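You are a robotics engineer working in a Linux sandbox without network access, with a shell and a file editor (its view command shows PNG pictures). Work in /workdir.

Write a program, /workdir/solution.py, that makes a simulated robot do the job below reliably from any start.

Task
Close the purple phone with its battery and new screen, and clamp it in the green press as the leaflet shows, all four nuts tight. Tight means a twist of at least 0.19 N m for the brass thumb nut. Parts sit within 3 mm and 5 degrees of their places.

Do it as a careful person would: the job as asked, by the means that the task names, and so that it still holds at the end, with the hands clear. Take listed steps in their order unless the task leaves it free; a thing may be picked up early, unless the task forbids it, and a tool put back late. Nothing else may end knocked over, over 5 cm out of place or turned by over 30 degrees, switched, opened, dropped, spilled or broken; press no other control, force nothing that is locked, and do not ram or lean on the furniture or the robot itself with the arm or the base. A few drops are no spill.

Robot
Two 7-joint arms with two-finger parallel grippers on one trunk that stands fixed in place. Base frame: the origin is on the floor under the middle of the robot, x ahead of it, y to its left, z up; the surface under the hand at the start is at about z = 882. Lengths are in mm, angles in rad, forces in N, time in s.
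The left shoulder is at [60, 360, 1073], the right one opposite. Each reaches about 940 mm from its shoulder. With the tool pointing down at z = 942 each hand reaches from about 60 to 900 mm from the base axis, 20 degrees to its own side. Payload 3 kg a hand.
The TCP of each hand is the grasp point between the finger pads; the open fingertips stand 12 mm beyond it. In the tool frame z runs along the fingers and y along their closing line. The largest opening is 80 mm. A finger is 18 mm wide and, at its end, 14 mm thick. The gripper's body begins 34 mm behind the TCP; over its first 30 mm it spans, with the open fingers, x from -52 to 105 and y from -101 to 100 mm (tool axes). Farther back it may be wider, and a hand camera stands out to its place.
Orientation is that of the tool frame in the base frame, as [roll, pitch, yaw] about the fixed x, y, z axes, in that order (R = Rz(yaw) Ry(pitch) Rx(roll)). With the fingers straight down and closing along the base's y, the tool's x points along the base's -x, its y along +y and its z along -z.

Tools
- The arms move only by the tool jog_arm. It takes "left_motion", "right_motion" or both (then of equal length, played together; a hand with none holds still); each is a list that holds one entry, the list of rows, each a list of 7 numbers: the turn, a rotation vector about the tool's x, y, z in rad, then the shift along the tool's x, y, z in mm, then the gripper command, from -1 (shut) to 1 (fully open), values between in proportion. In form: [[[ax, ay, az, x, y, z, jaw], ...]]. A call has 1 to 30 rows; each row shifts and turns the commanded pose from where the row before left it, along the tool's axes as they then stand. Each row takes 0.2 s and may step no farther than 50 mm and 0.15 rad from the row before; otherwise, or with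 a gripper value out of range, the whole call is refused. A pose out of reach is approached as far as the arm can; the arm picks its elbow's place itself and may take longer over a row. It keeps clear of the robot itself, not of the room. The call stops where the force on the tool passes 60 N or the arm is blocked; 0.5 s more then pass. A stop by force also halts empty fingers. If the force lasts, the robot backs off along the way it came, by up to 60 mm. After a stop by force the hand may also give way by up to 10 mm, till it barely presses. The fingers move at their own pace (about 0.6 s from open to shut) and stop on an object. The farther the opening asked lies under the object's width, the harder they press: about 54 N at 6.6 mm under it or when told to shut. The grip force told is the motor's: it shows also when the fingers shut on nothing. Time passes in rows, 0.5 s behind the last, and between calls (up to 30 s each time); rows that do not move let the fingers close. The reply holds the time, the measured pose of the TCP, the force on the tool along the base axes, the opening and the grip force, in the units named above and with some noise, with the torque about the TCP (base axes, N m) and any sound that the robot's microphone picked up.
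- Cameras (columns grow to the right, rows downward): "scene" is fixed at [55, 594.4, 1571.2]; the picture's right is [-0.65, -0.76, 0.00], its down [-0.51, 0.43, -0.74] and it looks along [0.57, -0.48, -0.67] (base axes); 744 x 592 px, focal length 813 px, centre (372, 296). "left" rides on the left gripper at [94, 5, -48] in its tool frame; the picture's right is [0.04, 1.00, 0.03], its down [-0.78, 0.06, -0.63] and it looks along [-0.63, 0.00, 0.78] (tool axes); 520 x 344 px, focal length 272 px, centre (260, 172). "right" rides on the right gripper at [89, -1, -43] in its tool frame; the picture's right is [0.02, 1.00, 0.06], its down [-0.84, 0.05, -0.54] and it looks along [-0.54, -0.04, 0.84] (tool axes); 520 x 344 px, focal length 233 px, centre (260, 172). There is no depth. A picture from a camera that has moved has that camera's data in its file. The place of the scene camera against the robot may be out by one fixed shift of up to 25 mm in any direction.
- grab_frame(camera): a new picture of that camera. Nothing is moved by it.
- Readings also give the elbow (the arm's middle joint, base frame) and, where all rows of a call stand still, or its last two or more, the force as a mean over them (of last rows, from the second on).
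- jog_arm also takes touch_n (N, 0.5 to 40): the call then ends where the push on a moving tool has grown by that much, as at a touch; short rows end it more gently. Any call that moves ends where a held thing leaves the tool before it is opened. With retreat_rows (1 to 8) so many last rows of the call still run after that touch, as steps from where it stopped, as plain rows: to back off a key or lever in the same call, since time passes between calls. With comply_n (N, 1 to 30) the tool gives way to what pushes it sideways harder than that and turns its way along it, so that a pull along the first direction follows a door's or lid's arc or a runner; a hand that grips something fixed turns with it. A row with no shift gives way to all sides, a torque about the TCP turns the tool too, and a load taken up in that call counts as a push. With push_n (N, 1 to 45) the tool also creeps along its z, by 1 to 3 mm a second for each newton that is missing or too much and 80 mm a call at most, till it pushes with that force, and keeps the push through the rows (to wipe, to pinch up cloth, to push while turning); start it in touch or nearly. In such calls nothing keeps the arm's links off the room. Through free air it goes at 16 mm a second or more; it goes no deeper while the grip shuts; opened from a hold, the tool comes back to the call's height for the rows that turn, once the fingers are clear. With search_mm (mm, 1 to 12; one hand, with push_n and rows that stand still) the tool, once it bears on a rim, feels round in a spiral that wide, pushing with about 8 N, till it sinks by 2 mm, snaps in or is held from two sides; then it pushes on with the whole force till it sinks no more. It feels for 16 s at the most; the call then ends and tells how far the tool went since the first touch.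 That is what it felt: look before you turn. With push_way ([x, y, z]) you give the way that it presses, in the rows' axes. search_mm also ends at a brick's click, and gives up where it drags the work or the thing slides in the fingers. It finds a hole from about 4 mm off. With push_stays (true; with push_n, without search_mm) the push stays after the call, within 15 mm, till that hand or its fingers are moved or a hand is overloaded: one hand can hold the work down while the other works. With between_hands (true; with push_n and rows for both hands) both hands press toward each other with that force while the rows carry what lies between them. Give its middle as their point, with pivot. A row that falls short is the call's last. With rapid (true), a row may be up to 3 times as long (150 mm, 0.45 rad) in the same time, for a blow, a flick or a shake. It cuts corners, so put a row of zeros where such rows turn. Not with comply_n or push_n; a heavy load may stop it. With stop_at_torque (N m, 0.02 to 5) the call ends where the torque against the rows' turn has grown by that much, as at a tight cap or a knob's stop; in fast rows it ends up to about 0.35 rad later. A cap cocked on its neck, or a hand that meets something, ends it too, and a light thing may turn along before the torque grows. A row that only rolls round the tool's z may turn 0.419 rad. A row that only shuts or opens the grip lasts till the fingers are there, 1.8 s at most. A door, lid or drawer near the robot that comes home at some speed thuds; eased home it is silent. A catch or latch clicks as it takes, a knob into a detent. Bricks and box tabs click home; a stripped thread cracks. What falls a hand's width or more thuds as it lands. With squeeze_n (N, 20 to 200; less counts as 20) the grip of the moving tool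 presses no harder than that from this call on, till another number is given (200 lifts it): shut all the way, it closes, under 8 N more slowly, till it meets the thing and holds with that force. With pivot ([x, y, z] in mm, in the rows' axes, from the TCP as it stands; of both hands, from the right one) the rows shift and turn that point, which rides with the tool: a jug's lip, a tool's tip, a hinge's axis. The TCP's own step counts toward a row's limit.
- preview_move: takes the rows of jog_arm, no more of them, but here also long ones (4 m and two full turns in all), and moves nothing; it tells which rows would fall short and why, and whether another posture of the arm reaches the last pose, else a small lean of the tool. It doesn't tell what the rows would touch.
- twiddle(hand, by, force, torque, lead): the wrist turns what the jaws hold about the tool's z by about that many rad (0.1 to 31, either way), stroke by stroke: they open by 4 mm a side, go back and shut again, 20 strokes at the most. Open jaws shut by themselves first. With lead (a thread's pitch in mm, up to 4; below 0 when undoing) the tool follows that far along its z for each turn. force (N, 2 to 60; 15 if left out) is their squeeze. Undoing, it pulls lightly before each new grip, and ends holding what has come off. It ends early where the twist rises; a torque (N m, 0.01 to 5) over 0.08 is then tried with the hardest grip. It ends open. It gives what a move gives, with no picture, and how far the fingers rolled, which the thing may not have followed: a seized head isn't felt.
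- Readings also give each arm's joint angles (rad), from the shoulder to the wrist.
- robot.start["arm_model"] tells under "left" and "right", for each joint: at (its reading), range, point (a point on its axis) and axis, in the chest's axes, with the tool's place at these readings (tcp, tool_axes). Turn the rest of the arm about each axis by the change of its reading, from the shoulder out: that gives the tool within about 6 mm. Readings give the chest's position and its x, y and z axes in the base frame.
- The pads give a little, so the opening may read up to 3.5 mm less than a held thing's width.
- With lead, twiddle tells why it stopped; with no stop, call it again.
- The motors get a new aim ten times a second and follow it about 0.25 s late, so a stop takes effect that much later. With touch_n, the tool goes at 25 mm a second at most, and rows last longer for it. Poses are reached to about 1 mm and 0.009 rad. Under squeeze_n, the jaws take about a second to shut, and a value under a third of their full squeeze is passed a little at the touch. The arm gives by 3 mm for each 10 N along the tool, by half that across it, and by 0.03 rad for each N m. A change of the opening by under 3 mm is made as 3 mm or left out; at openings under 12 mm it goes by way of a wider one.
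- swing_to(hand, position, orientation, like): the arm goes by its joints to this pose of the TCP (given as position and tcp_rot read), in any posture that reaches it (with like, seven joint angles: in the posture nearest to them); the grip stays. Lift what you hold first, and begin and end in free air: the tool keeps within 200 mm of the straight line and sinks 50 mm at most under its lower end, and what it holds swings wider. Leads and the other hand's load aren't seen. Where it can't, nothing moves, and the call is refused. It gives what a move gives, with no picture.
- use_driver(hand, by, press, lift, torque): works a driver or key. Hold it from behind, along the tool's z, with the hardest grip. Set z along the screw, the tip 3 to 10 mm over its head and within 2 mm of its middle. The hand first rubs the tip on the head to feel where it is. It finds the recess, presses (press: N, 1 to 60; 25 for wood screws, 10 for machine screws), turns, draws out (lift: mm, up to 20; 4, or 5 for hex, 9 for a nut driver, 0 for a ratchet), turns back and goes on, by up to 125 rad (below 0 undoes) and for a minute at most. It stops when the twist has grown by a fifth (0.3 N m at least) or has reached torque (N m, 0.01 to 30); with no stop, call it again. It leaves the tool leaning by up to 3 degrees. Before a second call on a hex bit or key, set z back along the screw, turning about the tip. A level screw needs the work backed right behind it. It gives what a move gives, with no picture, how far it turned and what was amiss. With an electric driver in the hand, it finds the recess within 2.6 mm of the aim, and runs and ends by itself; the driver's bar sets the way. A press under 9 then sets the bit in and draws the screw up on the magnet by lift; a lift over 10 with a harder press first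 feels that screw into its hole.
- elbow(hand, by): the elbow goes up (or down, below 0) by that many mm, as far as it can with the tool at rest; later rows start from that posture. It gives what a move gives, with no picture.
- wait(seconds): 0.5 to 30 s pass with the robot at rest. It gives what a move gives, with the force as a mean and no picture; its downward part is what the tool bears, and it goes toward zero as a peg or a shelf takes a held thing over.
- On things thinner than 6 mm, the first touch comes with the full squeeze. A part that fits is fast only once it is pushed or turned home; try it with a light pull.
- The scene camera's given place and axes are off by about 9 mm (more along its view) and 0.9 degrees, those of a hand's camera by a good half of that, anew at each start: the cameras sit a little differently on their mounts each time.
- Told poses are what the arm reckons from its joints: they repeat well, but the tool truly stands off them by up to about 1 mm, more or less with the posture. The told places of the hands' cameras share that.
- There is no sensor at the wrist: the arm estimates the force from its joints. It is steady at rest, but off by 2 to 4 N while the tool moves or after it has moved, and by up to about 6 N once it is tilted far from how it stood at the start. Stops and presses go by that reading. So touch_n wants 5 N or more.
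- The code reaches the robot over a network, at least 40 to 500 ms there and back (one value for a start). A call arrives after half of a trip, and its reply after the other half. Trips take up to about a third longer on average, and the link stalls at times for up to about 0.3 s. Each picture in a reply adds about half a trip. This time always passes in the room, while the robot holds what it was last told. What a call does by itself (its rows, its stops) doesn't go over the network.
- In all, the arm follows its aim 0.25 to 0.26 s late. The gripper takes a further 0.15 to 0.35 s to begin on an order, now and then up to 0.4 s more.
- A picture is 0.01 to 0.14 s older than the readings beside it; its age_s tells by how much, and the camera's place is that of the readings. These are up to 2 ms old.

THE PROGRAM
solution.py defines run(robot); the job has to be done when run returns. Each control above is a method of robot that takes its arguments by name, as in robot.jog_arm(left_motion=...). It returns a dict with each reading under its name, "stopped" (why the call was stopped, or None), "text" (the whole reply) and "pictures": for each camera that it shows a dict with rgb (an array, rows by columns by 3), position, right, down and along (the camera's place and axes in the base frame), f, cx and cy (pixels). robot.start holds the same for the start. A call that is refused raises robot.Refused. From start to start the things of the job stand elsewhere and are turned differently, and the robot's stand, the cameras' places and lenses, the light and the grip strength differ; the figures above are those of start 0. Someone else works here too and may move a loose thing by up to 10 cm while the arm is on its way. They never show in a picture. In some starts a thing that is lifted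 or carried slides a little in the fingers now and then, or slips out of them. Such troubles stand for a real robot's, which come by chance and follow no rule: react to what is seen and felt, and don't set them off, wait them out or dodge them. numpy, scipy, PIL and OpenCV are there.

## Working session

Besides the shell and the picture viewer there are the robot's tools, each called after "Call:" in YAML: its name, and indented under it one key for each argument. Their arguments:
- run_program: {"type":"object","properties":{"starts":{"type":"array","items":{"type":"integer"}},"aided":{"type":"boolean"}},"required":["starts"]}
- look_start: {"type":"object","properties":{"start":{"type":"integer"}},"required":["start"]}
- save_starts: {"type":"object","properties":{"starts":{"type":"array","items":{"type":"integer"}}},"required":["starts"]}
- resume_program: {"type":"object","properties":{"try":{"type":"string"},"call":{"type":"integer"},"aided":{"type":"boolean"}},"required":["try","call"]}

Start 0 reads:
time: 0.0
left_position: [495.2, 412.7, 1217.2]
left_tcp_rot: [3.141, -0.002, -3.14]
left_ft_force: [0.0, 0.0, 0.0]
left_ft_torque: [0.0, 0.0, 0.0]
left_gripper_width: 79.9
left_finger_force: 0.1
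left_joint angles: [-0.091, -0.382, -0.023, 2.094, -0.009, 1.429, -0.11]
left_elbow: [18.9, 357.9, 1397.1]
right_position: [535.0, -120.4, 1127.7]
right_tcp_rot: [3.141, 0.0, -3.14]
right_ft_force: [0.0, 0.0, 0.0]
right_ft_torque: [0.0, 0.0, 0.0]
right_gripper_width: 79.9
right_finger_force: 0.1
right_joint angles: [0.374, -0.084, 0.089, 2.019, 0.009, 1.206, 0.459]
right_elbow: [109.1, -333.0, 1394.9]
chest position: [-0.1, -0.0, 1073.1]
chest axes: [[1.0, 0.0005, 0.0], [-0.0005, 1.0, 0.0], [0.0, 0.0, 1.0]]
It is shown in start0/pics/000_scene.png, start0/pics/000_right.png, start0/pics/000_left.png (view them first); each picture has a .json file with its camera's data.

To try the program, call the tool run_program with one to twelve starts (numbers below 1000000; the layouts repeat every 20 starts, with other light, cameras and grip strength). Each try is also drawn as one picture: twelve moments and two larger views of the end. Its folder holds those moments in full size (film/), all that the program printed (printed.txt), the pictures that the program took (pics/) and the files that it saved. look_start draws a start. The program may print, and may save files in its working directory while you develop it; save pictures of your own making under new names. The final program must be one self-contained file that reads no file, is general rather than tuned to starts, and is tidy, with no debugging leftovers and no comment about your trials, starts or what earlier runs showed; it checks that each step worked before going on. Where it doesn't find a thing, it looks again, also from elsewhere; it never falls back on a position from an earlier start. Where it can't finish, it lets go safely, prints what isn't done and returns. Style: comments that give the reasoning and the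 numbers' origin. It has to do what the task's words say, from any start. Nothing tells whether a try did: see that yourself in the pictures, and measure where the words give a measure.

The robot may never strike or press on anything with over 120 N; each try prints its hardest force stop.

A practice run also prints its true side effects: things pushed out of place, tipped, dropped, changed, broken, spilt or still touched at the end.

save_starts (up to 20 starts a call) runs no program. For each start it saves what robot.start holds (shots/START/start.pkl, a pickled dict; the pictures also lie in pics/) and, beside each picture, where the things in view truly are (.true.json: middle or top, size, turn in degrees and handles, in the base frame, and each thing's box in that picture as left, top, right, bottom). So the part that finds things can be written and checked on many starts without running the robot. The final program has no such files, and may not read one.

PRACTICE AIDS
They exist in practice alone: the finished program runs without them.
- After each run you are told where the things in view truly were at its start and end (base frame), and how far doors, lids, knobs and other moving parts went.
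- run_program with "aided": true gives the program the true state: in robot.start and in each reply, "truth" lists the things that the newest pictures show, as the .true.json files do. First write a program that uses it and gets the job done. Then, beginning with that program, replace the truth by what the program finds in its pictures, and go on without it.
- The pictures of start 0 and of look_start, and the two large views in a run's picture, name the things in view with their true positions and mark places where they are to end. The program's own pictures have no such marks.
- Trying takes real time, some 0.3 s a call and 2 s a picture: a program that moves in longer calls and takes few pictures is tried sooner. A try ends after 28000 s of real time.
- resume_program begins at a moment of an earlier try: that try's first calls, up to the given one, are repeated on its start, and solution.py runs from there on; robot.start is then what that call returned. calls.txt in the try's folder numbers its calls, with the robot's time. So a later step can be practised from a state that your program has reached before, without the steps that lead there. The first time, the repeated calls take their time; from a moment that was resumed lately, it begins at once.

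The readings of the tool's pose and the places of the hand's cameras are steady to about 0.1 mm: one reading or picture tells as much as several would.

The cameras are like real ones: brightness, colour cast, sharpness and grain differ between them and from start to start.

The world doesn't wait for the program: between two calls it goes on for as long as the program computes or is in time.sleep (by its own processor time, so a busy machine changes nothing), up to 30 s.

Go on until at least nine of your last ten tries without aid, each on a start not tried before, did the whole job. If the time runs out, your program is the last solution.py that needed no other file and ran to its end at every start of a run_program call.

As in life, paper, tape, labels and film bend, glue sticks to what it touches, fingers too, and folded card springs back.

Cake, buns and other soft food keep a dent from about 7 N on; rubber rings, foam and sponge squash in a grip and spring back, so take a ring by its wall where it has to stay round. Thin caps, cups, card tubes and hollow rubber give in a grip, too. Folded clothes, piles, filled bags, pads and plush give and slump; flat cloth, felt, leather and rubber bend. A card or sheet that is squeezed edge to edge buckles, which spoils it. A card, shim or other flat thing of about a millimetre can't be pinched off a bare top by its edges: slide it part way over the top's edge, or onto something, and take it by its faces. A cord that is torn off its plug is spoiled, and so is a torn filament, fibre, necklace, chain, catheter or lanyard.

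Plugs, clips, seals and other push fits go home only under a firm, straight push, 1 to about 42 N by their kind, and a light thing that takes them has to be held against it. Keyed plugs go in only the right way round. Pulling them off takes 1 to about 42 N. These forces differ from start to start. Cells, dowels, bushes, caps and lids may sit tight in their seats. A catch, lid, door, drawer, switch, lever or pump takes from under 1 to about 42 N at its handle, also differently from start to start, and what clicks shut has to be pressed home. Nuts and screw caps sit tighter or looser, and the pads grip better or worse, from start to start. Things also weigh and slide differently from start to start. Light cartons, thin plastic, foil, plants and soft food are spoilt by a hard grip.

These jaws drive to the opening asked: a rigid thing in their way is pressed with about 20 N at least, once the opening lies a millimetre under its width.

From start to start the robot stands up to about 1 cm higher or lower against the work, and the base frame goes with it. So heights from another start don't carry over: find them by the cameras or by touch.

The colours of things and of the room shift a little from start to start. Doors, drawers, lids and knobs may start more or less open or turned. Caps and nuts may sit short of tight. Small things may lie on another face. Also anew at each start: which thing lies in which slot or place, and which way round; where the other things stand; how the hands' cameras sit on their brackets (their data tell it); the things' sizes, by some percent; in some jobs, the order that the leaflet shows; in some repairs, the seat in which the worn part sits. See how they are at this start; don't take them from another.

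```bash
cd /workdir; ls -laR . | head -50; cat start0/pics/*.json; nproc; free -g; python3 -c "import cv2, scipy, numpy; print(cv2.__version__, scipy.__version__, numpy.__version__)"
```

```text
.:
total 16
drwxr-xr-x  4 agent agent 4096 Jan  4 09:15 .
drwxr-xr-x 22 root  root  4096 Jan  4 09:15 ..
drwxr-xr-x  2 agent agent 4096 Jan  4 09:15 pics
drwxr-xr-x  3 agent agent 4096 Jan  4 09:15 start0

./pics:
total 8
drwxr-xr-x 2 agent agent 4096 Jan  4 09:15 .
drwxr-xr-x 4 agent agent 4096 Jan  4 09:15 ..

./start0:
total 12
drwxr-xr-x 3 agent agent 4096 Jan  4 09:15 .
drwxr-xr-x 4 agent agent 4096 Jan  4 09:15 ..
drwxr-xr-x 2 agent agent 4096 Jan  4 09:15 pics

./start0/pics:
total 1220
drwxr-xr-x 2 agent agent   4096 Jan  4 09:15 .
drwxr-xr-x 3 agent agent   4096 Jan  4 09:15 ..
-rw-r--r-- 1 agent agent    196 Jan  1  1970 000_left.json
-rw-r--r-- 1 agent agent 296124 Jan  1  1970 000_left.png
-rw-r--r-- 1 agent agent    198 Jan  1  1970 000_right.json
-rw-r--r-- 1 agent agent 228399 Jan  1  1970 000_right.png
-rw-r--r-- 1 agent agent    194 Jan  1  1970 000_scene.json
-rw-r--r-- 1 agent agent 698201 Jan  1  1970 000_scene.png
{"position": [401.2, 417.3, 1263.7], "right": [-0.0461, 0.9984, -0.0342], "down": [0.7772, 0.0573, 0.6266], "along": [0.6276, 0.0024, -0.7786], "f": 271.9, "cx": 260.0, "cy": 172.0, "age_s": 0.05}{"position": [446.3, -120.9, 1171.2], "right": [-0.0219, 0.9976, -0.0657], "down": [0.8398, 0.054, 0.5402], "along": [0.5424, -0.0434, -0.8389], "f": 233.1, "cx": 260.0, "cy": 172.0, "age_s": 0.049}{"position": [55.0, 594.4, 1571.2], "right": [-0.6461, -0.7632, 0.0], "down": [-0.513, 0.4343, -0.7404], "along": [0.5651, -0.4784, -0.6721], "f": 813.3, "cx": 372.0, "cy": 296.0, "age_s": 0.05}2
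               total        used        free      shared  buff/cache   available
Mem:               3           0           3           0           0           3
Swap:              0           0           0
4.12.0 1.16.1 2.3.5
```

View /workdir/start0/pics/000_scene.png

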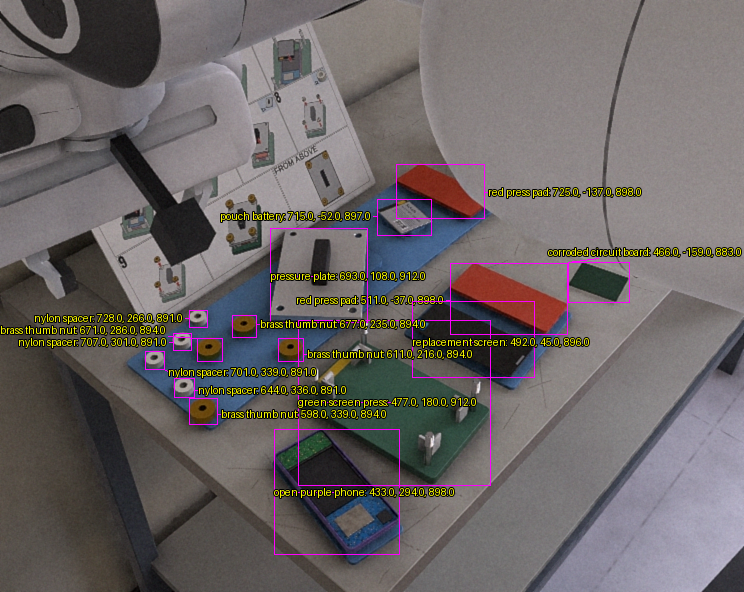

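View /workdir/start0/pics/000_right.png

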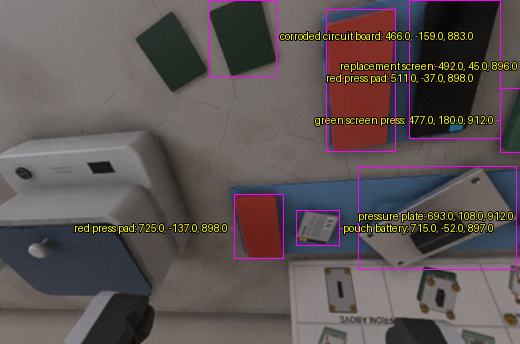

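View /workdir/start0/pics/000_left.png

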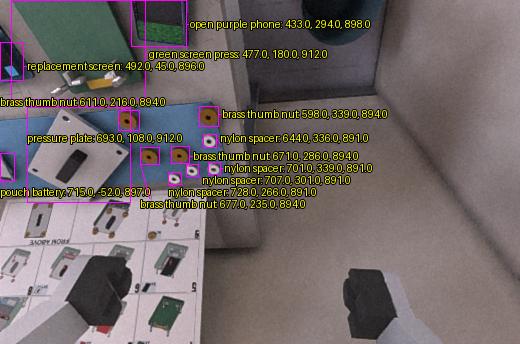

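Call:
save_starts:
  starts: [0,1,2,3,4,5,6,7,8,9,10,11,12,13,14,15,16,17,18,19]

```text
shots/0: start.pkl, pics/000_scene.true.json, pics/000_right.true.json, pics/000_left.true.json
shots/1: start.pkl, pics/000_scene.true.json, pics/000_right.true.json, pics/000_left.true.json
shots/2: start.pkl, pics/000_scene.true.json, pics/000_right.true.json, pics/000_left.true.json
shots/3: start.pkl, pics/000_scene.true.json, pics/000_right.true.json, pics/000_left.true.json
shots/4: start.pkl, pics/000_scene.true.json, pics/000_right.true.json, pics/000_left.true.json
shots/5: start.pkl, pics/000_scene.true.json, pics/000_right.true.json, pics/000_left.true.json
shots/6: start.pkl, pics/000_scene.true.json, pics/000_right.true.json, pics/000_left.true.json
shots/7: start.pkl, pics/000_scene.true.json, pics/000_right.true.json, pics/000_left.true.json
shots/8: start.pkl, pics/000_scene.true.json, pics/000_right.true.json, pics/000_left.true.json
shots/9: start.pkl, pics/000_scene.true.json, pics/000_right.true.json, pics/000_left.true.json
shots/10: start.pkl, pics/000_scene.true.json, pics/000_right.true.json, pics/000_left.true.json
shots/11: start.pkl, pics/000_scene.true.json, pics/000_right.true.json, pics/000_left.true.json
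shots/12: start.pkl, pics/000_scene.true.json, pics/000_right.true.json, pics/000_left.true.json
shots/13: start.pkl, pics/000_scene.true.json, pics/000_right.true.json, pics/000_left.true.json
shots/14: start.pkl, pics/000_scene.true.json, pics/000_right.true.json, pics/000_left.true.json
shots/15: start.pkl, pics/000_scene.true.json, pics/000_right.true.json, pics/000_left.true.json
shots/16: start.pkl, pics/000_scene.true.json, pics/000_right.true.json, pics/000_left.true.json
shots/17: start.pkl, pics/000_scene.true.json, pics/000_right.true.json, pics/000_left.true.json
shots/18: start.pkl, pics/000_scene.true.json, pics/000_right.true.json, pics/000_left.true.json
shots/19: start.pkl, pics/000_scene.true.json, pics/000_right.true.json, pics/000_left.true.json
```

Call:
look_start:
  start: 1

```text
time: 0.0
left_position: [570.1, 396.5, 1171.3]
left_tcp_rot: [-3.142, -0.002, 3.141]
left_ft_force: [0.0, 0.0, 0.0]
left_ft_torque: [0.0, 0.0, 0.0]
left_gripper_width: 80.1
left_finger_force: 0.0
left_joint angles: [-0.112, -0.159, 0.038, 1.991, 0.005, 1.311, -0.077]
left_elbow: [92.1, 359.9, 1398.0]
right_position: [564.8, -138.5, 1184.5]
right_tcp_rot: [3.141, 0.004, 3.141]
right_ft_force: [0.0, 0.0, 0.0]
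right_ft_torque: [0.0, 0.0, 0.0]
right_gripper_width: 80.1
right_finger_force: 0.1
right_joint angles: [0.319, -0.038, 0.094, 1.822, 0.002, 1.354, 0.412]
right_elbow: [124.0, -331.0, 1392.0]
chest position: [0.0, 0.1, 1073.0]
chest axes: [[1.0, -0.0001, 0.0], [0.0001, 1.0, 0.0], [0.0, 0.0, 1.0]]
pictures: runs/002_start1/pics/000_scene.png, runs/002_start1/pics/000_right.png, runs/002_start1/pics/000_left.png
```

```bash
cd /workdir; cat shots/0/pics/000_scene.true.json; echo; python3 -c "
import pickle
d=pickle.load(open('shots/0/start.pkl','rb'))
for k,v in d.items():
    if k=='pictures':
        for c,p in v.items(): print(c,{a:(b if a!='rgb' else b.shape) for a,b in p.items()})
    else: print(k,v)
"; ls shots/0/pics
```

```text
{"time_s": 0.0, "things": [{"name": "green screen press", "centre": [477.0, 180.0, 912.0], "size": [176.0, 112.0, 60.0], "yaw": 13.0, "tilt": 0, "foot_top_z": [882.0, 942.0], "box": [298, 320, 490, 485]}, {"name": "red press pad", "centre": [511.0, -37.0, 898.0], "size": [132.0, 59.0, 6.0], "yaw": 13.0, "tilt": 0, "foot_top_z": [895.0, 901.0], "box": [450, 263, 567, 334]}, {"name": "open purple phone", "centre": [433.0, 294.0, 898.0], "size": [132.0, 59.0, 8.0], "yaw": -4.0, "tilt": 0, "foot_top_z": [894.0, 902.0], "box": [274, 429, 399, 554]}, {"name": "pouch battery", "centre": [715.0, -52.0, 897.0], "size": [62.0, 50.0, 4.0], "yaw": 172.0, "tilt": 0, "foot_top_z": [895.0, 899.0], "box": [377, 199, 431, 235]}, {"name": "replacement screen", "centre": [492.0, 45.0, 896.0], "size": [132.0, 59.0, 2.0], "yaw": 13.0, "tilt": 0, "foot_top_z": [895.0, 897.0], "box": [412, 301, 534, 377]}, {"name": "red press pad", "centre": [725.0, -137.0, 898.0], "size": [132.0, 59.0, 6.0], "yaw": 8.0, "tilt": 0, "foot_top_z": [895.0, 901.0], "box": [396, 164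, 484, 218]}, {"name": "pressure plate", "centre": [693.0, 108.0, 912.0], "size": [168.0, 108.0, 34.0], "yaw": 137.0, "tilt": 0, "foot_top_z": [895.0, 929.0], "box": [270, 228, 367, 322]}, {"name": "nylon spacer", "centre": [701.0, 339.0, 891.0], "size": [20.0, 20.0, 8.0], "yaw": 62.0, "tilt": 0, "foot_top_z": [887.0, 895.0], "box": [145, 351, 164, 369]}, {"name": "nylon spacer", "centre": [707.0, 301.0, 891.0], "size": [20.0, 20.0, 8.0], "yaw": 24.0, "tilt": 0, "foot_top_z": [887.0, 895.0], "box": [173, 333, 191, 350]}, {"name": "nylon spacer", "centre": [728.0, 266.0, 891.0], "size": [20.0, 20.0, 8.0], "yaw": 44.0, "tilt": 0, "foot_top_z": [887.0, 895.0], "box": [189, 310, 207, 327]}, {"name": "nylon spacer", "centre": [644.0, 336.0, 891.0], "size": [20.0, 20.0, 8.0], "yaw": 97.0, "tilt": 0, "foot_top_z": [887.0, 895.0], "box": [174, 378, 194, 397]}, {"name": "brass thumb nut", "centre": [671.0, 286.0, 894.0], "size": [28.0, 28.0, 14.0], "yaw": -166.0, "tilt": 0, "foot_top_z": [887.0, 901.0], "box": [197, 338, 222, 361]}, {"name": "brass thumb nut", "centre": [677.0, 235.0, 894.0], "size": [28.0, 28.0, 14.0], "yaw": -53.0, "tilt": 0, "foot_top_z": [887.0, 901.0], "box": [232, 315, 256, 337]}, {"name": "brass thumb nut", "centre": [598.0, 339.0, 894.0], "size": [28.0, 28.0, 14.0], "yaw": 69.0, "tilt": 0, "foot_top_z": [887.0, 901.0], "box": [189, 398, 217, 424]}, {"name": "brass thumb nut", "centre": [611.0, 216.0, 894.0], "size": [28.0, 28.0, 14.0], "yaw": 118.0, "tilt": 0, "foot_top_z": [887.0, 901.0], "box": [278, 338, 303, 361]}, {"name": "corroded circuit board", "centre": [466.0, -159.0, 883.0], "size": [53.0, 63.0, 3.0], "yaw": -71.0, "tilt": 180, "foot_top_z": [882.0, 885.0], "box": [568, 262, 629, 302]}]}
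stopped None
text time: 0.0
left_position: [495.2, 412.7, 1217.2]
left_tcp_rot: [3.141, -0.002, -3.14]
left_ft_force: [0.0, 0.0, 0.0]
left_ft_torque: [0.0, 0.0, 0.0]
left_gripper_width: 79.9
left_finger_force: 0.1
left_joint angles: [-0.091, -0.382, -0.023, 2.094, -0.009, 1.429, -0.11]
left_elbow: [18.9, 357.9, 1397.1]
right_position: [535.0, -120.4, 1127.7]
right_tcp_rot: [3.141, 0.0, -3.14]
right_ft_force: [0.0, 0.0, 0.0]
right_ft_torque: [0.0, 0.0, 0.0]
right_gripper_width: 79.9
right_finger_force: 0.1
right_joint angles: [0.374, -0.084, 0.089, 2.019, 0.009, 1.206, 0.459]
right_elbow: [109.1, -333.0, 1394.9]
chest position: [-0.1, -0.0, 1073.1]
chest axes: [[1.0, 0.0005, 0.0], [-0.0005, 1.0, 0.0], [0.0, 0.0, 1.0]]
time 0.0
left_position [495.2, 412.7, 1217.2]
left_tcp_rot [3.141, -0.002, -3.14]
left_ft_force [0.0, 0.0, 0.0]
left_ft_torque [0.0, 0.0, 0.0]
left_gripper_width 79.9
left_finger_force 0.1
left_joint angles [-0.091, -0.382, -0.023, 2.094, -0.009, 1.429, -0.11]
left_elbow [18.9, 357.9, 1397.1]
right_position [535.0, -120.4, 1127.7]
right_tcp_rot [3.141, 0.0, -3.14]
right_ft_force [0.0, 0.0, 0.0]
right_ft_torque [0.0, 0.0, 0.0]
right_gripper_width 79.9
right_finger_force 0.1
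right_joint angles [0.374, -0.084, 0.089, 2.019, 0.009, 1.206, 0.459]
right_elbow [109.1, -333.0, 1394.9]
chest position [-0.1, -0.0, 1073.1]
chest axes [[1.0, 0.0005, 0.0], [-0.0005, 1.0, 0.0], [0.0, 0.0, 1.0]]
scene {'position': array([  55. ,  594.4, 1571.2]), 'right': array([-0.6461, -0.7632,  0.    ]), 'down': array([-0.513 ,  0.4343, -0.7404]), 'along': array([ 0.5651, -0.4784, -0.6721]), 'f': 813.3, 'cx': 372.0, 'cy': 296.0, 'age_s': 0.05, 'rgb': (592, 744, 3)}
right {'position': array([ 446.3, -120.9, 1171.2]), 'right': array([-0.0219,  0.9976, -0.0657]), 'down': array([0.8398, 0.054 , 0.5402]), 'along': array([ 0.5424, -0.0434, -0.8389]), 'f': 233.1, 'cx': 260.0, 'cy': 172.0, 'age_s': 0.049, 'rgb': (344, 520, 3)}
left {'position': array([ 401.2,  417.3, 1263.7]), 'right': array([-0.0461,  0.9984, -0.0342]), 'down': array([0.7772, 0.0573, 0.6266]), 'along': array([ 0.6276,  0.0024, -0.7786]), 'f': 271.9, 'cx': 260.0, 'cy': 172.0, 'age_s': 0.05, 'rgb': (344, 520, 3)}
arm_model {'left': {'at': [-0.09146, -0.38135, -0.02339, 2.09474, -0.00838, 1.42977, -0.11065], 'range': [[-2.86234, 2.86234], [-1.72788, 1.72788], [-2.86234, 2.86234], [0.10472, 3.03687], [-2.86234, 2.86234], [-0.57596, 3.12414], [-3.64774, 2.07694]], 'point': [[60.0, 360.0, 0.0], [60.0, 360.0, 0.0], [-57.1, 349.3, 293.3], [18.9, 358.2, 324.0], [408.2, 402.6, 351.1], [408.2, 402.6, 351.1], [495.5, 412.4, 244.0]], 'axis': [[0.0, 0.0, -1.0], [-0.0913, 0.9958, 0.0], [0.3707, 0.034, -0.9281], [-0.1129, 0.9936, -0.0087], [-0.9837, -0.1105, 0.1421], [-0.1117, 0.9937, -0.0004], [0.0015, 0.0006, 1.0]], 'slides': [False, False, False, False, False, False, False], 'tcp': [495.4, 412.3, 144.0], 'tool_axes': [[-1.0, -0.0013, 0.0015], [-0.0013, 1.0, -0.0006], [-0.0015, -0.0006, -1.0]]}, 'right': {'at': [0.37437,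 -0.08447, 0.08936, 2.01952, 0.00803, 1.20637, 0.45955], 'range': [[-2.86234, 2.86234], [-1.72788, 1.72788], [-2.86234, 2.86234], [0.10472, 3.03687], [-2.86234, 2.86234], [-0.57596, 3.12414], [-3.64774, 2.07694]], 'point': [[60.0, -360.0, 0.0], [60.0, -360.0, 0.0], [35.2, -369.7, 314.9], [108.7, -332.9, 321.8], [456.2, -159.8, 261.9], [456.2, -159.8, 261.9], [535.0, -120.7, 154.9]], 'axis': [[0.0, 0.0, 1.0], [-0.3657, 0.9307, 0.0], [-0.0785, -0.0308, 0.9964], [-0.447, 0.8945, -0.0075], [0.8369, 0.4152, -0.3566], [-0.4445, 0.8958, -0.0001], [-0.0001, -0.0001, -1.0]], 'slides': [False, False, False, False, False, False, False], 'tcp': [535.0, -120.7, 54.9], 'tool_axes': [[-1.0, -0.001, 0.0001], [-0.001, 1.0, -0.0001], [-0.0001, -0.0001, -1.0]]}}
000_left.json
000_left.png
000_left.true.json
000_right.json
000_right.png
000_right.true.json
000_scene.json
000_scene.png
000_scene.true.json
```

View /workdir/runs/002_start1/pics/000_scene.png

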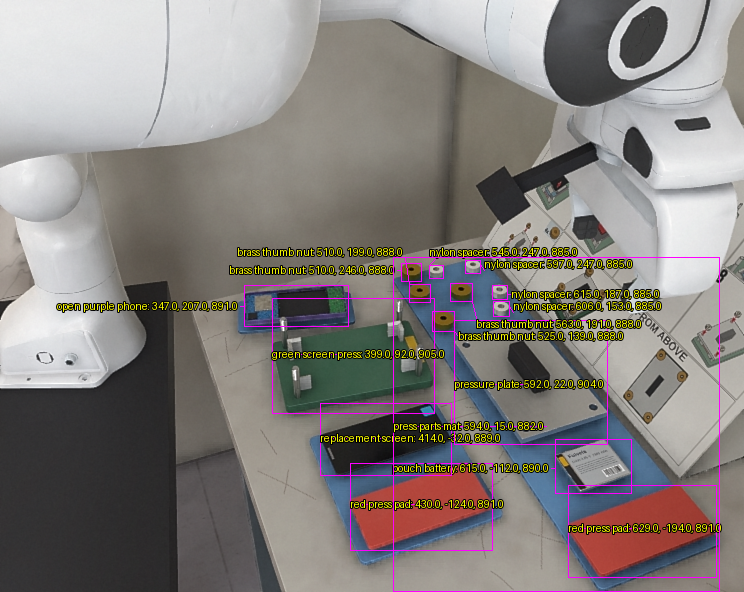

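```bash
cd /workdir; mkdir -p dev tmp; cat > dev/mont.py <<'E'
import sys
from PIL import Image, ImageDraw
def mont(files,out,cols,scale=1.0,labels=None):
    ims=[Image.open(f).convert('RGB') if isinstance(f,str) else f for f in files]
    ims=[i.resize((int(i.width*scale),int(i.height*scale)),Image.LANCZOS) for i in ims]
    w=max(i.width for i in ims);h=max(i.height for i in ims)
    rows=(len(ims)+cols-1)//cols
    M=Image.new('RGB',(w*cols,h*rows))
    for k,i in enumerate(ims):
        M.paste(i,((k%cols)*w,(k//cols)*h))
        if labels: ImageDraw.Draw(M).text(((k%cols)*w+3,(k//cols)*h+3),str(labels[k]),fill=(255,255,0))
    M.save(out)
if __name__=='__main__':
    mont(sys.argv[4:],sys.argv[1],int(sys.argv[2]),float(sys.argv[3]),[f.split('/')[-1] for f in sys.argv[4:]])
E
python3 - <<'E'
import sys,pickle,json; sys.path.insert(0,'dev')
from mont import mont
from PIL import Image
ims=[Image.fromarray(pickle.load(open(f'shots/{s}/start.pkl','rb'))['pictures']['scene']['rgb']) for s in range(20)]
mont(ims[:6],'tmp/m0.png',3,0.85,range(6));mont(ims[6:12],'tmp/m1.png',3,0.85,range(6,12));mont(ims[12:],'tmp/m2.png',3,0.8,range(12,20))
for s in range(20):
    d=pickle.load(open(f'shots/{s}/start.pkl','rb'))
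    T={}
    for c in ['scene','left','right']:
        for t in json.load(open(f'shots/{s}/pics/000_{c}.true.json'))['things']:
            T[(t['name'],tuple(t['centre']))]=t
    print('==',s,d['left_position'],d['right_position'],d['pictures']['scene']['position'],[ (d['pictures'][c]['f'],d['pictures'][c]['rgb'].shape[:2]) for c in ['scene','left','right']])
    print('   ','; '.join(f"{t['name'].split()[-1]} {[int(x) for x in t['centre']]} {int(t['yaw'])}"+(f" T{t['tilt']}" if t['tilt'] else '') for k,t in sorted(T.items()) if t['name'].split()[-1] not in('nut','spacer') or t['tilt']))
E
```

```text
== 0 [495.2, 412.7, 1217.2] [535.0, -120.4, 1127.7] [  55.   594.4 1571.2] [(813.3, (592, 744)), (271.9, (344, 520)), (233.1, (344, 520))]
    board [466, -159, 883] -71 T180; press [477, 180, 912] 13; phone [433, 294, 898] -4; battery [715, -52, 897] 172; plate [693, 108, 912] 137; pad [511, -37, 898] 13; pad [725, -137, 898] 8; screen [492, 45, 896] 13
== 1 [570.1, 396.5, 1171.3] [564.8, -138.5, 1184.5] [ 307.  -619.6 1551.8] [(801.0, (592, 744)), (250.8, (344, 520)), (286.0, (344, 520))]
    press [399, 92, 905] 3; phone [347, 207, 891] -4; battery [615, -112, 890] 10; mat [594, 15, 882] -80; plate [592, 22, 904] -80; pad [430, -124, 891] 10; pad [629, -194, 891] 10; screen [414, -32, 889] 10
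== 2 [620.8, 288.7, 1177.9] [605.0, -167.0, 1208.1] [ 393.4   -5.4 1831.3] [(752.5, (592, 744)), (245.5, (344, 520)), (241.8, (344, 520))]
    press [579, 152, 899] -6; phone [529, 281, 886] 3; mat [529, 281, 876] -87; battery [772, -89, 884] -171; plate [763, 24, 899] 104; pad [580, -43, 884] -5; pad [771, -175, 885] 1; screen [587, 44, 883] -5
== 3 [629.4, 261.0, 1217.7] [633.7, -154.4, 1221.0] [ 190.5  626.7 1528.7] [(813.3, (592, 744)), (257.1, (344, 520)), (234.0, (344, 520))]
    press [452, 94, 918] -3; phone [497, 214, 906] 0; battery [646, -167, 902] -18; mat [657, -26, 895] -94; plate [637, -24, 917] 100; pad [465, -119, 904] -4; pad [640, -253, 903] -4; screen [471, -30, 903] -4
== 4 [497.5, 347.6, 1126.0] [569.4, -133.0, 1129.0] [ 262.7  140.3 1862.4] [(628.4, (592, 744)), (274.5, (344, 520)), (246.5, (344, 520))]
    press [381, 130, 903] 5; phone [355, 271, 890] -2; mat [355, 271, 881] -92; battery [607, -81, 889] 9; plate [598, 77, 903] 96; pad [426, -65, 891] 4; pad [612, -167, 890] 4; screen [421, 23, 889] 4
== 5 [423.2, 383.2, 1205.2] [622.1, -64.9, 1214.1] [ 249.2   53.7 1878.1] [(716.9, (592, 744)), (272.7, (344, 520)), (246.5, (344, 520))]
    press [348, 184, 918] -4; phone [345, 315, 905] 15; mat [345, 315, 895] -75; battery [599, -28, 902] -139; plate [573, 103, 917] 96; pad [357, -33, 904] 6; pad [618, -113, 903] 13; screen [347, 61, 902] 6
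== 6 [567.6, 321.0, 1199.0] [528.1, -191.1, 1215.6] [ 192.4 -602.4 1594.4] [(813.3, (592, 744)), (276.7, (344, 520)), (251.8, (344, 520))]Traceback (most recent call last):
  File "<stdin>", line 13, in <module>
  File "<stdin>", line 13, in <genexpr>
KeyError: 'yaw'
```

View /workdir/tmp/m0.png

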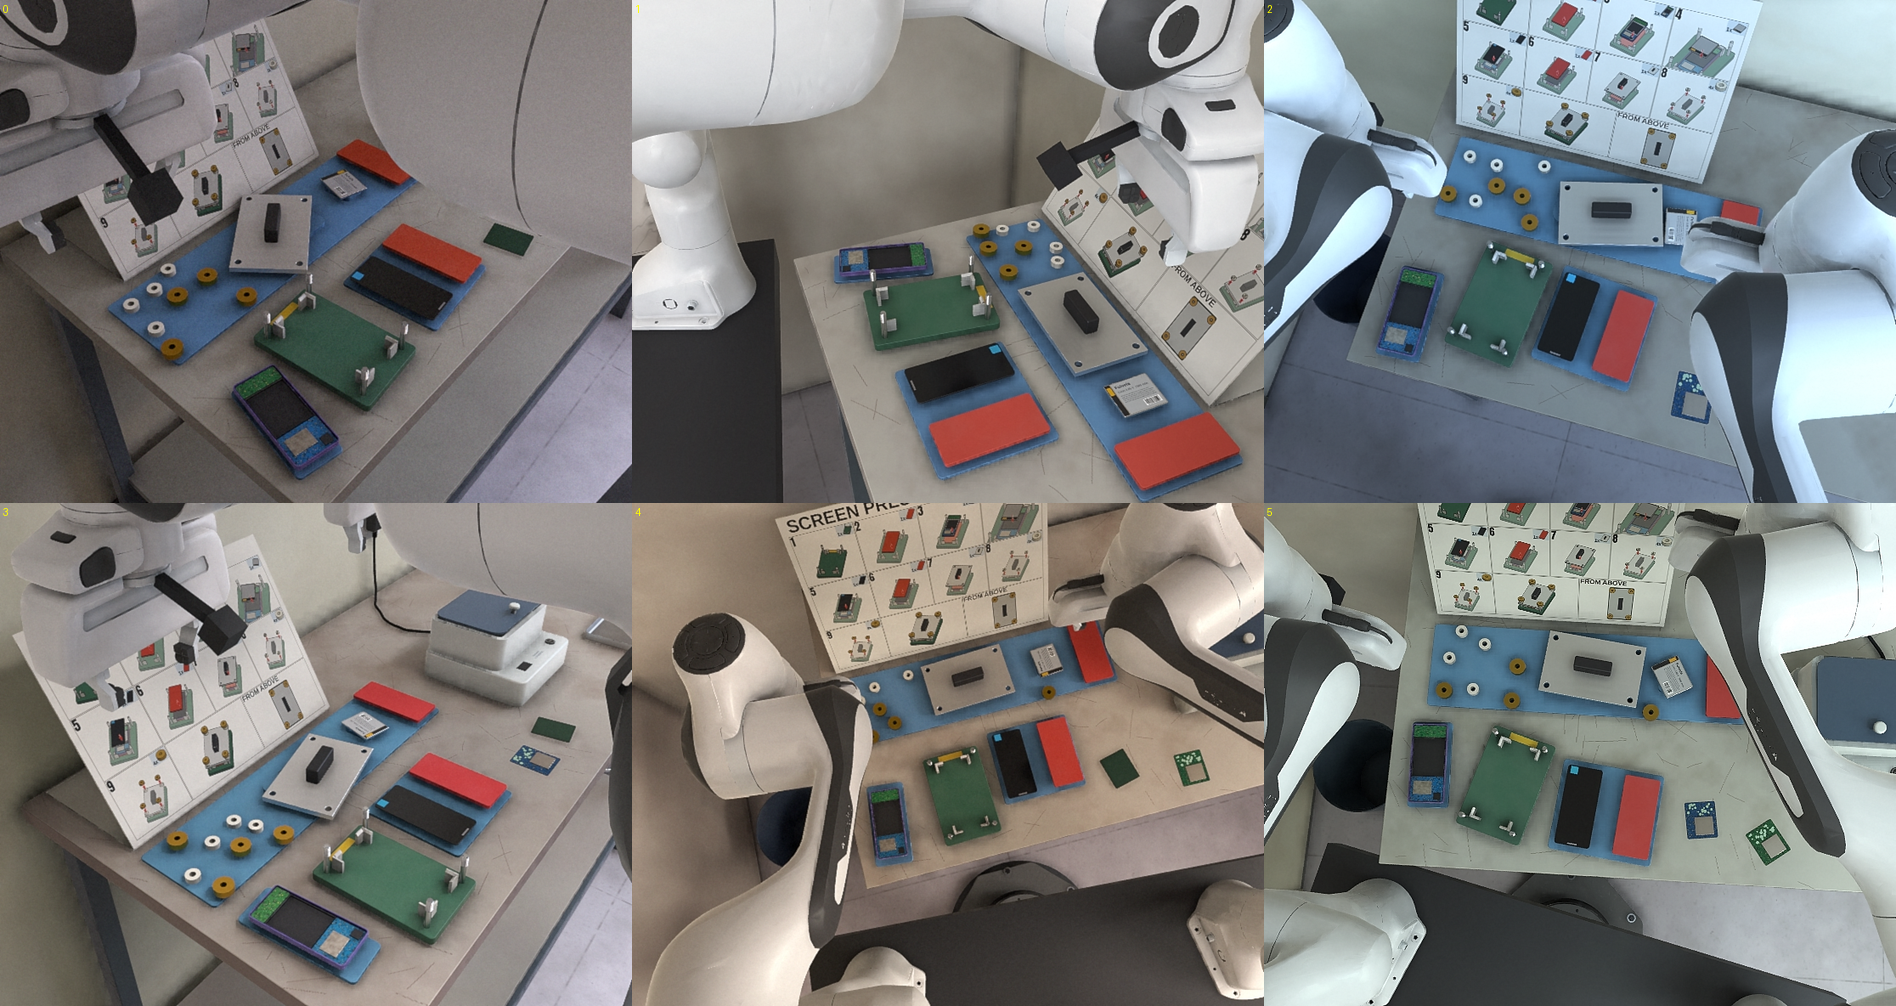

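```bash
cd /workdir; python3 - <<'E'
import sys,pickle,json; sys.path.insert(0,'dev')
sizes={}
for s in range(20):
    d=pickle.load(open(f'shots/{s}/start.pkl','rb'))
    T={}
    for c in ['scene','left','right']:
        for t in json.load(open(f'shots/{s}/pics/000_{c}.true.json'))['things']:
            if 'yaw' not in t: print(t); continue
            T[(t['name'],tuple(t['centre']))]=t
            sizes.setdefault(t['name'],set()).add(tuple(t['size']))
    if s<6: continue
    print('==',s,d['left_position'],d['right_position'],d['pictures']['scene']['position'],[ (d['pictures'][c]['f']) for c in ['scene','left','right']])
    print('   ','; '.join(f"{t['name'].split()[-1]} {[int(x) for x in t['centre']]} {int(t['yaw'])}"+(f" T{t['tilt']}" if t['tilt'] else '') for k,t in sorted(T.items()) if t['name'].split()[-1] not in('nut','spacer','mat') or t['tilt']))
print(sizes)
E
```

```text
{'name': 'bath lid', 'centre': [543.0, -472.0, 986.0], 'handles': [[500.0, -473.0, 1001.0]], 'moves': 'turns', 'axis': [-0.02, 1.0, 0.0], 'pivot': [610.0, -471.0, 984.0], 'now': -0.0, 'shut_open': [0.0, 105.0], 'box': [553, 517, 739, 592]}
{'name': 'bath lid', 'centre': [543.0, -472.0, 986.0], 'handles': [[500.0, -473.0, 1001.0]], 'moves': 'turns', 'axis': [-0.02, 1.0, 0.0], 'pivot': [610.0, -471.0, 984.0], 'now': -0.0, 'shut_open': [0.0, 105.0]}
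{'name': 'bath lid', 'centre': [543.0, -472.0, 986.0], 'handles': [[500.0, -473.0, 1001.0]], 'moves': 'turns', 'axis': [-0.02, 1.0, 0.0], 'pivot': [610.0, -471.0, 984.0], 'now': -0.0, 'shut_open': [0.0, 105.0], 'box': [0, 53, 113, 173]}
== 6 [567.6, 321.0, 1199.0] [528.1, -191.1, 1215.6] [ 192.4 -602.4 1594.4] [813.3, 276.7, 251.8]
    press [369, 67, 901] 3; phone [374, 208, 888] 5; battery [591, -167, 886] 2; plate [586, -31, 901] -88; pad [410, -133, 887] 7; pad [593, -251, 887] 2; screen [399, -42, 885] 7
{'name': 'bath lid', 'centre': [523.0, -467.0, 999.0], 'handles': [[480.0, -466.0, 1013.0]], 'moves': 'turns', 'axis': [0.03, 1.0, 0.0], 'pivot': [590.0, -469.0, 996.0], 'now': -0.0, 'shut_open': [0.0, 105.0], 'box': [586, 452, 744, 592]}
{'name': 'bath lid', 'centre': [523.0, -467.0, 999.0], 'handles': [[480.0, -466.0, 1013.0]], 'moves': 'turns', 'axis': [0.03, 1.0, 0.0], 'pivot': [590.0, -469.0, 996.0], 'now': -0.0, 'shut_open': [0.0, 105.0]}
{'name': 'bath lid', 'centre': [523.0, -467.0, 999.0], 'handles': [[480.0, -466.0, 1013.0]], 'moves': 'turns', 'axis': [0.03, 1.0, 0.0], 'pivot': [590.0, -469.0, 996.0], 'now': -0.0, 'shut_open': [0.0, 105.0], 'box': [0, 11, 94, 166]}
== 7 [587.8, 313.5, 1140.9] [567.4, -217.1, 1187.7] [  62.2 -606.6 1486.1] [813.3, 231.7, 259.5]
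    press [397, 99, 914] -6; battery [577, -172, 898] -172; plate [574, -12, 913] 76; pad [364, -127, 900] -3; pad [574, -256, 899] 0; screen [369, -31, 898] -3
== 8 [567.1, 300.2, 1145.4] [611.0, -208.4, 1148.7] [ -30.5 -888.5 1672.9] [813.3, 253.0, 227.0]
    press [415, 86, 900] 11; phone [475, 213, 888] -7; battery [594, -189, 885] -164; plate [612, -48, 899] 83; pad [402, -140, 886] -14; pad [583, -280, 886] -7; screen [422, -58, 884] -14
== 9 [630.3, 237.0, 1129.8] [552.2, -213.6, 1126.4] [ 164.3   27.4 1828.7] [781.0, 275.9, 246.7]
    nut [605, 208, 892] -49 T42; press [456, 121, 911] -14; phone [493, 227, 898] -10; battery [595, -171, 895] -2; plate [642, -43, 909] -107; pad [437, -104, 896] -16; pad [574, -263, 896] -14; screen [459, -24, 895] -16
== 10 [458.9, 349.2, 1173.7] [581.7, -70.9, 1135.0] [  73.2  116.4 1824.1] [797.4, 271.8, 268.9]
    press [371, 126, 905] 1; phone [408, 250, 893] 6; battery [585, -117, 891] -3; plate [554, -9, 905] 6; pad [402, -100, 891] 3; pad [592, -202, 891] 3; screen [397, -8, 889] 3
{'name': 'bath lid', 'centre': [557.0, -497.0, 996.0], 'handles': [[514.0, -493.0, 1010.0]], 'moves': 'turns', 'axis': [0.1, 1.0, 0.0], 'pivot': [623.0, -503.0, 994.0], 'now': -0.0, 'shut_open': [0.0, 105.0], 'box': [628, 423, 744, 530]}
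{'name': 'bath lid', 'centre': [557.0, -497.0, 996.0], 'handles': [[514.0, -493.0, 1010.0]], 'moves': 'turns', 'axis': [0.1, 1.0, 0.0], 'pivot': [623.0, -503.0, 994.0], 'now': -0.0, 'shut_open': [0.0, 105.0]}
{'name': 'bath lid', 'centre': [557.0, -497.0, 996.0], 'handles': [[514.0, -493.0, 1010.0]], 'moves': 'turns', 'axis': [0.1, 1.0, 0.0], 'pivot': [623.0, -503.0, 994.0], 'now': -0.0, 'shut_open': [0.0, 105.0], 'box': [0, 0, 128, 142]}
== 11 [625.8, 220.8, 1133.5] [613.2, -298.4, 1147.1] [  19.4 -667.4 1273.2] [813.3, 234.3, 235.7]
    press [434, 77, 909] 4; phone [468, 187, 898] 1; battery [625, -187, 894] -4; plate [635, -24, 908] -96; pad [449, -146, 897] -6; pad [609, -272, 895] -8; screen [459, -56, 895] -6
== 12 [457.0, 388.1, 1118.5] [510.2, -113.4, 1191.3] [ 164.  -550.1 1479.3] [813.3, 230.9, 251.3]
    press [421, 155, 899] -10; phone [442, 298, 887] 1; battery [587, -91, 885] -178; plate [602, 70, 899] -43; pad [407, -63, 885] -5; pad [572, -181, 886] -6; screen [414, 25, 884] -5
== 13 [546.1, 264.7, 1117.0] [533.3, -240.4, 1201.0] [ 209.9    2.6 1837.6] [739.7, 263.4, 234.9]
    press [400, 66, 903] -1; phone [364, 190, 891] 4; battery [583, -158, 888] -176; plate [577, -21, 903] -118; pad [401, -138, 890] 4; pad [587, -246, 889] 1; screen [396, -52, 888] 4
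== 14 [451.7, 307.3, 1153.5] [481.1, -63.3, 1161.2] [ 255.5   38.1 1836.5] [713.1, 241.2, 278.0]
    press [423, 185, 901] 11; phone [404, 290, 890] 9; battery [681, -21, 888] -147; plate [639, 129, 902] -91; pad [456, -27, 889] 20; pad [707, -105, 889] 15; screen [425, 59, 887] 20
{'name': 'bath lid', 'centre': [450.0, -579.0, 988.0], 'handles': [[408.0, -571.0, 1002.0]], 'moves': 'turns', 'axis': [0.19, 0.98, 0.0], 'pivot': [516.0, -592.0, 986.0], 'now': -0.0, 'shut_open': [0.0, 105.0], 'box': [435, 131, 460, 156]}
{'name': 'bath lid', 'centre': [450.0, -579.0, 988.0], 'handles': [[408.0, -571.0, 1002.0]], 'moves': 'turns', 'axis': [0.19, 0.98, 0.0], 'pivot': [516.0, -592.0, 986.0], 'now': -0.0, 'shut_open': [0.0, 105.0]}
{'name': 'bath lid', 'centre': [450.0, -579.0, 988.0], 'handles': [[408.0, -571.0, 1002.0]], 'moves': 'turns', 'axis': [0.19, 0.98, 0.0], 'pivot': [516.0, -592.0, 986.0], 'now': -0.0, 'shut_open': [0.0, 105.0], 'box': [0, 0, 127, 62]}
== 15 [626.5, 124.1, 1221.0] [586.5, -371.0, 1168.3] [ 338.2  539.9 1534.2] [714.2, 278.1, 248.5]
    press [430, -12, 901] -19; phone [470, 119, 889] -2; battery [559, -273, 887] -11; plate [585, -140, 901] -101; pad [374, -211, 888] -2; pad [544, -354, 888] -11; screen [377, -123, 886] -2
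{'name': 'bath lid', 'centre': [619.0, -367.0, 999.0], 'handles': [[577.0, -378.0, 1013.0]], 'moves': 'turns', 'axis': [-0.25, 0.97, 0.0], 'pivot': [684.0, -351.0, 997.0], 'now': -0.0, 'shut_open': [0.0, 105.0], 'box': [548, 482, 744, 592]}
{'name': 'bath lid', 'centre': [619.0, -367.0, 999.0], 'handles': [[577.0, -378.0, 1013.0]], 'moves': 'turns', 'axis': [-0.25, 0.97, 0.0], 'pivot': [684.0, -351.0, 997.0], 'now': -0.0, 'shut_open': [0.0, 105.0]}
{'name': 'bath lid', 'centre': [619.0, -367.0, 999.0], 'handles': [[577.0, -378.0, 1013.0]], 'moves': 'turns', 'axis': [-0.25, 0.97, 0.0], 'pivot': [684.0, -351.0, 997.0], 'now': -0.0, 'shut_open': [0.0, 105.0], 'box': [0, 0, 127, 144]}
== 16 [551.4, 368.0, 1147.2] [632.0, -139.7, 1179.2] [ 260.1 -563.2 1563.7] [813.3, 239.3, 275.9]
    press [340, 151, 914] 14; phone [332, 269, 900] 8; battery [588, -44, 898] 14; plate [554, 88, 913] -76; pad [404, -81, 900] 15; pad [608, -125, 899] 14; screen [381, 6, 898] 15
{'name': 'bath lid', 'centre': [417.0, -562.0, 994.0], 'handles': [[375.0, -552.0, 1008.0]], 'moves': 'turns', 'axis': [0.23, 0.97, 0.0], 'pivot': [482.0, -577.0, 992.0], 'now': -0.0, 'shut_open': [0.0, 105.0], 'box': [615, 444, 744, 592]}
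{'name': 'bath lid', 'centre': [417.0, -562.0, 994.0], 'handles': [[375.0, -552.0, 1008.0]], 'moves': 'turns', 'axis': [0.23, 0.97, 0.0], 'pivot': [482.0, -577.0, 992.0], 'now': -0.0, 'shut_open': [0.0, 105.0]}
{'name': 'bath lid', 'centre': [417.0, -562.0, 994.0], 'handles': [[375.0, -552.0, 1008.0]], 'moves': 'turns', 'axis': [0.23, 0.97, 0.0], 'pivot': [482.0, -577.0, 992.0], 'now': -0.0, 'shut_open': [0.0, 105.0], 'box': [0, 0, 132, 84]}
== 17 [682.4, 142.6, 1155.0] [533.7, -368.6, 1165.6] [ -66.5 -585.5 1441.8] [813.3, 271.5, 261.7]
    press [401, 19, 909] -13; phone [437, 140, 895] -20; battery [521, -247, 893] -29; plate [557, -116, 908] -161; pad [363, -204, 893] -16; pad [504, -324, 894] -15; screen [389, -113, 892] -16
== 18 [348.4, 424.7, 1222.8] [482.2, 55.5, 1218.7] [ -64.2  660.6 1487.7] [766.8, 267.3, 257.3]
    press [360, 277, 912] 13; phone [336, 386, 900] 16; battery [592, 65, 897] 160; plate [534, 228, 911] -69; pad [378, 69, 898] 13; pad [614, -25, 898] 12; screen [358, 155, 897] 13
== 19 [528.9, 435.9, 1173.0] [485.0, -0.1, 1123.7] [ -96.   586.3 1433.8] [813.3, 286.7, 237.5]
    press [425, 247, 907] 3; phone [356, 353, 893] 7; battery [669, 47, 890] 15; plate [635, 177, 905] -75; pad [459, 11, 891] 13; pad [690, -32, 891] 15; screen [440, 98, 890] 13
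{'green screen press': {(164.0, 104.0, 56.0), (176.0, 112.0, 60.0), (167.0, 106.0, 57.0), (167.0, 107.0, 57.0), (171.0, 109.0, 58.0), (172.0, 109.0, 58.0), (175.0, 111.0, 59.0), (166.0, 106.0, 56.0), (172.0, 110.0, 58.0), (173.0, 110.0, 59.0), (163.0, 104.0, 55.0), (174.0, 111.0, 59.0), (170.0, 108.0, 58.0), (175.0, 112.0, 59.0)}, 'red press pad': {(132.0, 59.0, 6.0), (124.0, 56.0, 6.0), (130.0, 58.0, 6.0), (122.0, 55.0, 6.0), (125.0, 56.0, 6.0), (129.0, 58.0, 6.0), (128.0, 57.0, 6.0), (131.0, 59.0, 6.0), (123.0, 55.0, 6.0), (126.0, 56.0, 6.0)}, 'open purple phone': {(129.0, 58.0, 8.0), (125.0, 56.0, 8.0), (128.0, 57.0, 8.0), (131.0, 59.0, 8.0), (122.0, 55.0, 7.0), (126.0, 56.0, 8.0), (132.0, 59.0, 8.0), (123.0, 55.0, 7.0), (124.0, 56.0, 8.0), (130.0, 58.0, 8.0)}, 'pouch battery': {(58.0, 47.0, 4.0), (61.0, 49.0, 4.0), (61.0, 50.0, 4.0), (60.0, 48.0, 4.0), (59.0, 47.0, 4.0), (57.0, 46.0, 4.0), (62.0, 50.0, 4.0), (59.0, 48.0, 4.0), (60.0, 49.0, 4.0)}, 'replacement screen': {(131.0, 59.0, 2.0), (123.0, 55.0, 2.0), (129.0, 58.0, 2.0), (126.0, 56.0, 2.0), (132.0, 59.0, 2.0), (124.0, 56.0, 2.0), (130.0, 58.0, 2.0), (122.0, 55.0, 2.0), (125.0, 56.0, 2.0), (128.0, 57.0, 2.0)}, 'pressure plate': {(166.0, 106.0, 34.0), (163.0, 104.0, 33.0), (167.0, 107.0, 34.0), (163.0, 105.0, 33.0), (160.0, 103.0, 32.0), (158.0, 102.0, 32.0), (156.0, 100.0, 32.0), (156.0, 101.0, 32.0), (168.0, 108.0, 34.0), (167.0, 108.0, 34.0), (159.0, 102.0, 32.0), (164.0, 105.0, 33.0), (166.0, 107.0, 34.0), (164.0, 106.0, 33.0)}, 'nylon spacer': {(19.0, 19.0, 7.0), (19.0, 19.0, 8.0), (20.0, 20.0, 8.0)}, 'brass thumb nut': {(26.0, 26.0, 13.0), (27.0, 27.0, 13.0), (27.0, 27.0, 14.0), (28.0, 28.0, 14.0)}, 'corroded circuit board': {(53.0, 63.0, 3.0)}, 'press parts mat': {(517.0, 139.0, 12.0), (533.0, 135.0, 11.0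), (533.0, 140.0, 12.0), (498.0, 137.0, 12.0)}, 'phone mat': {(70.0, 152.0, 11.0), (69.0, 156.0, 12.0), (68.0, 142.0, 11.0), (69.0, 150.0, 11.0), (67.0, 143.0, 13.0), (61.0, 149.0, 12.0), (71.0, 153.0, 12.0), (70.0, 145.0, 12.0), (62.0, 162.0, 13.0)}, 'screen mat': {(159.0, 153.0, 11.0)}}
```

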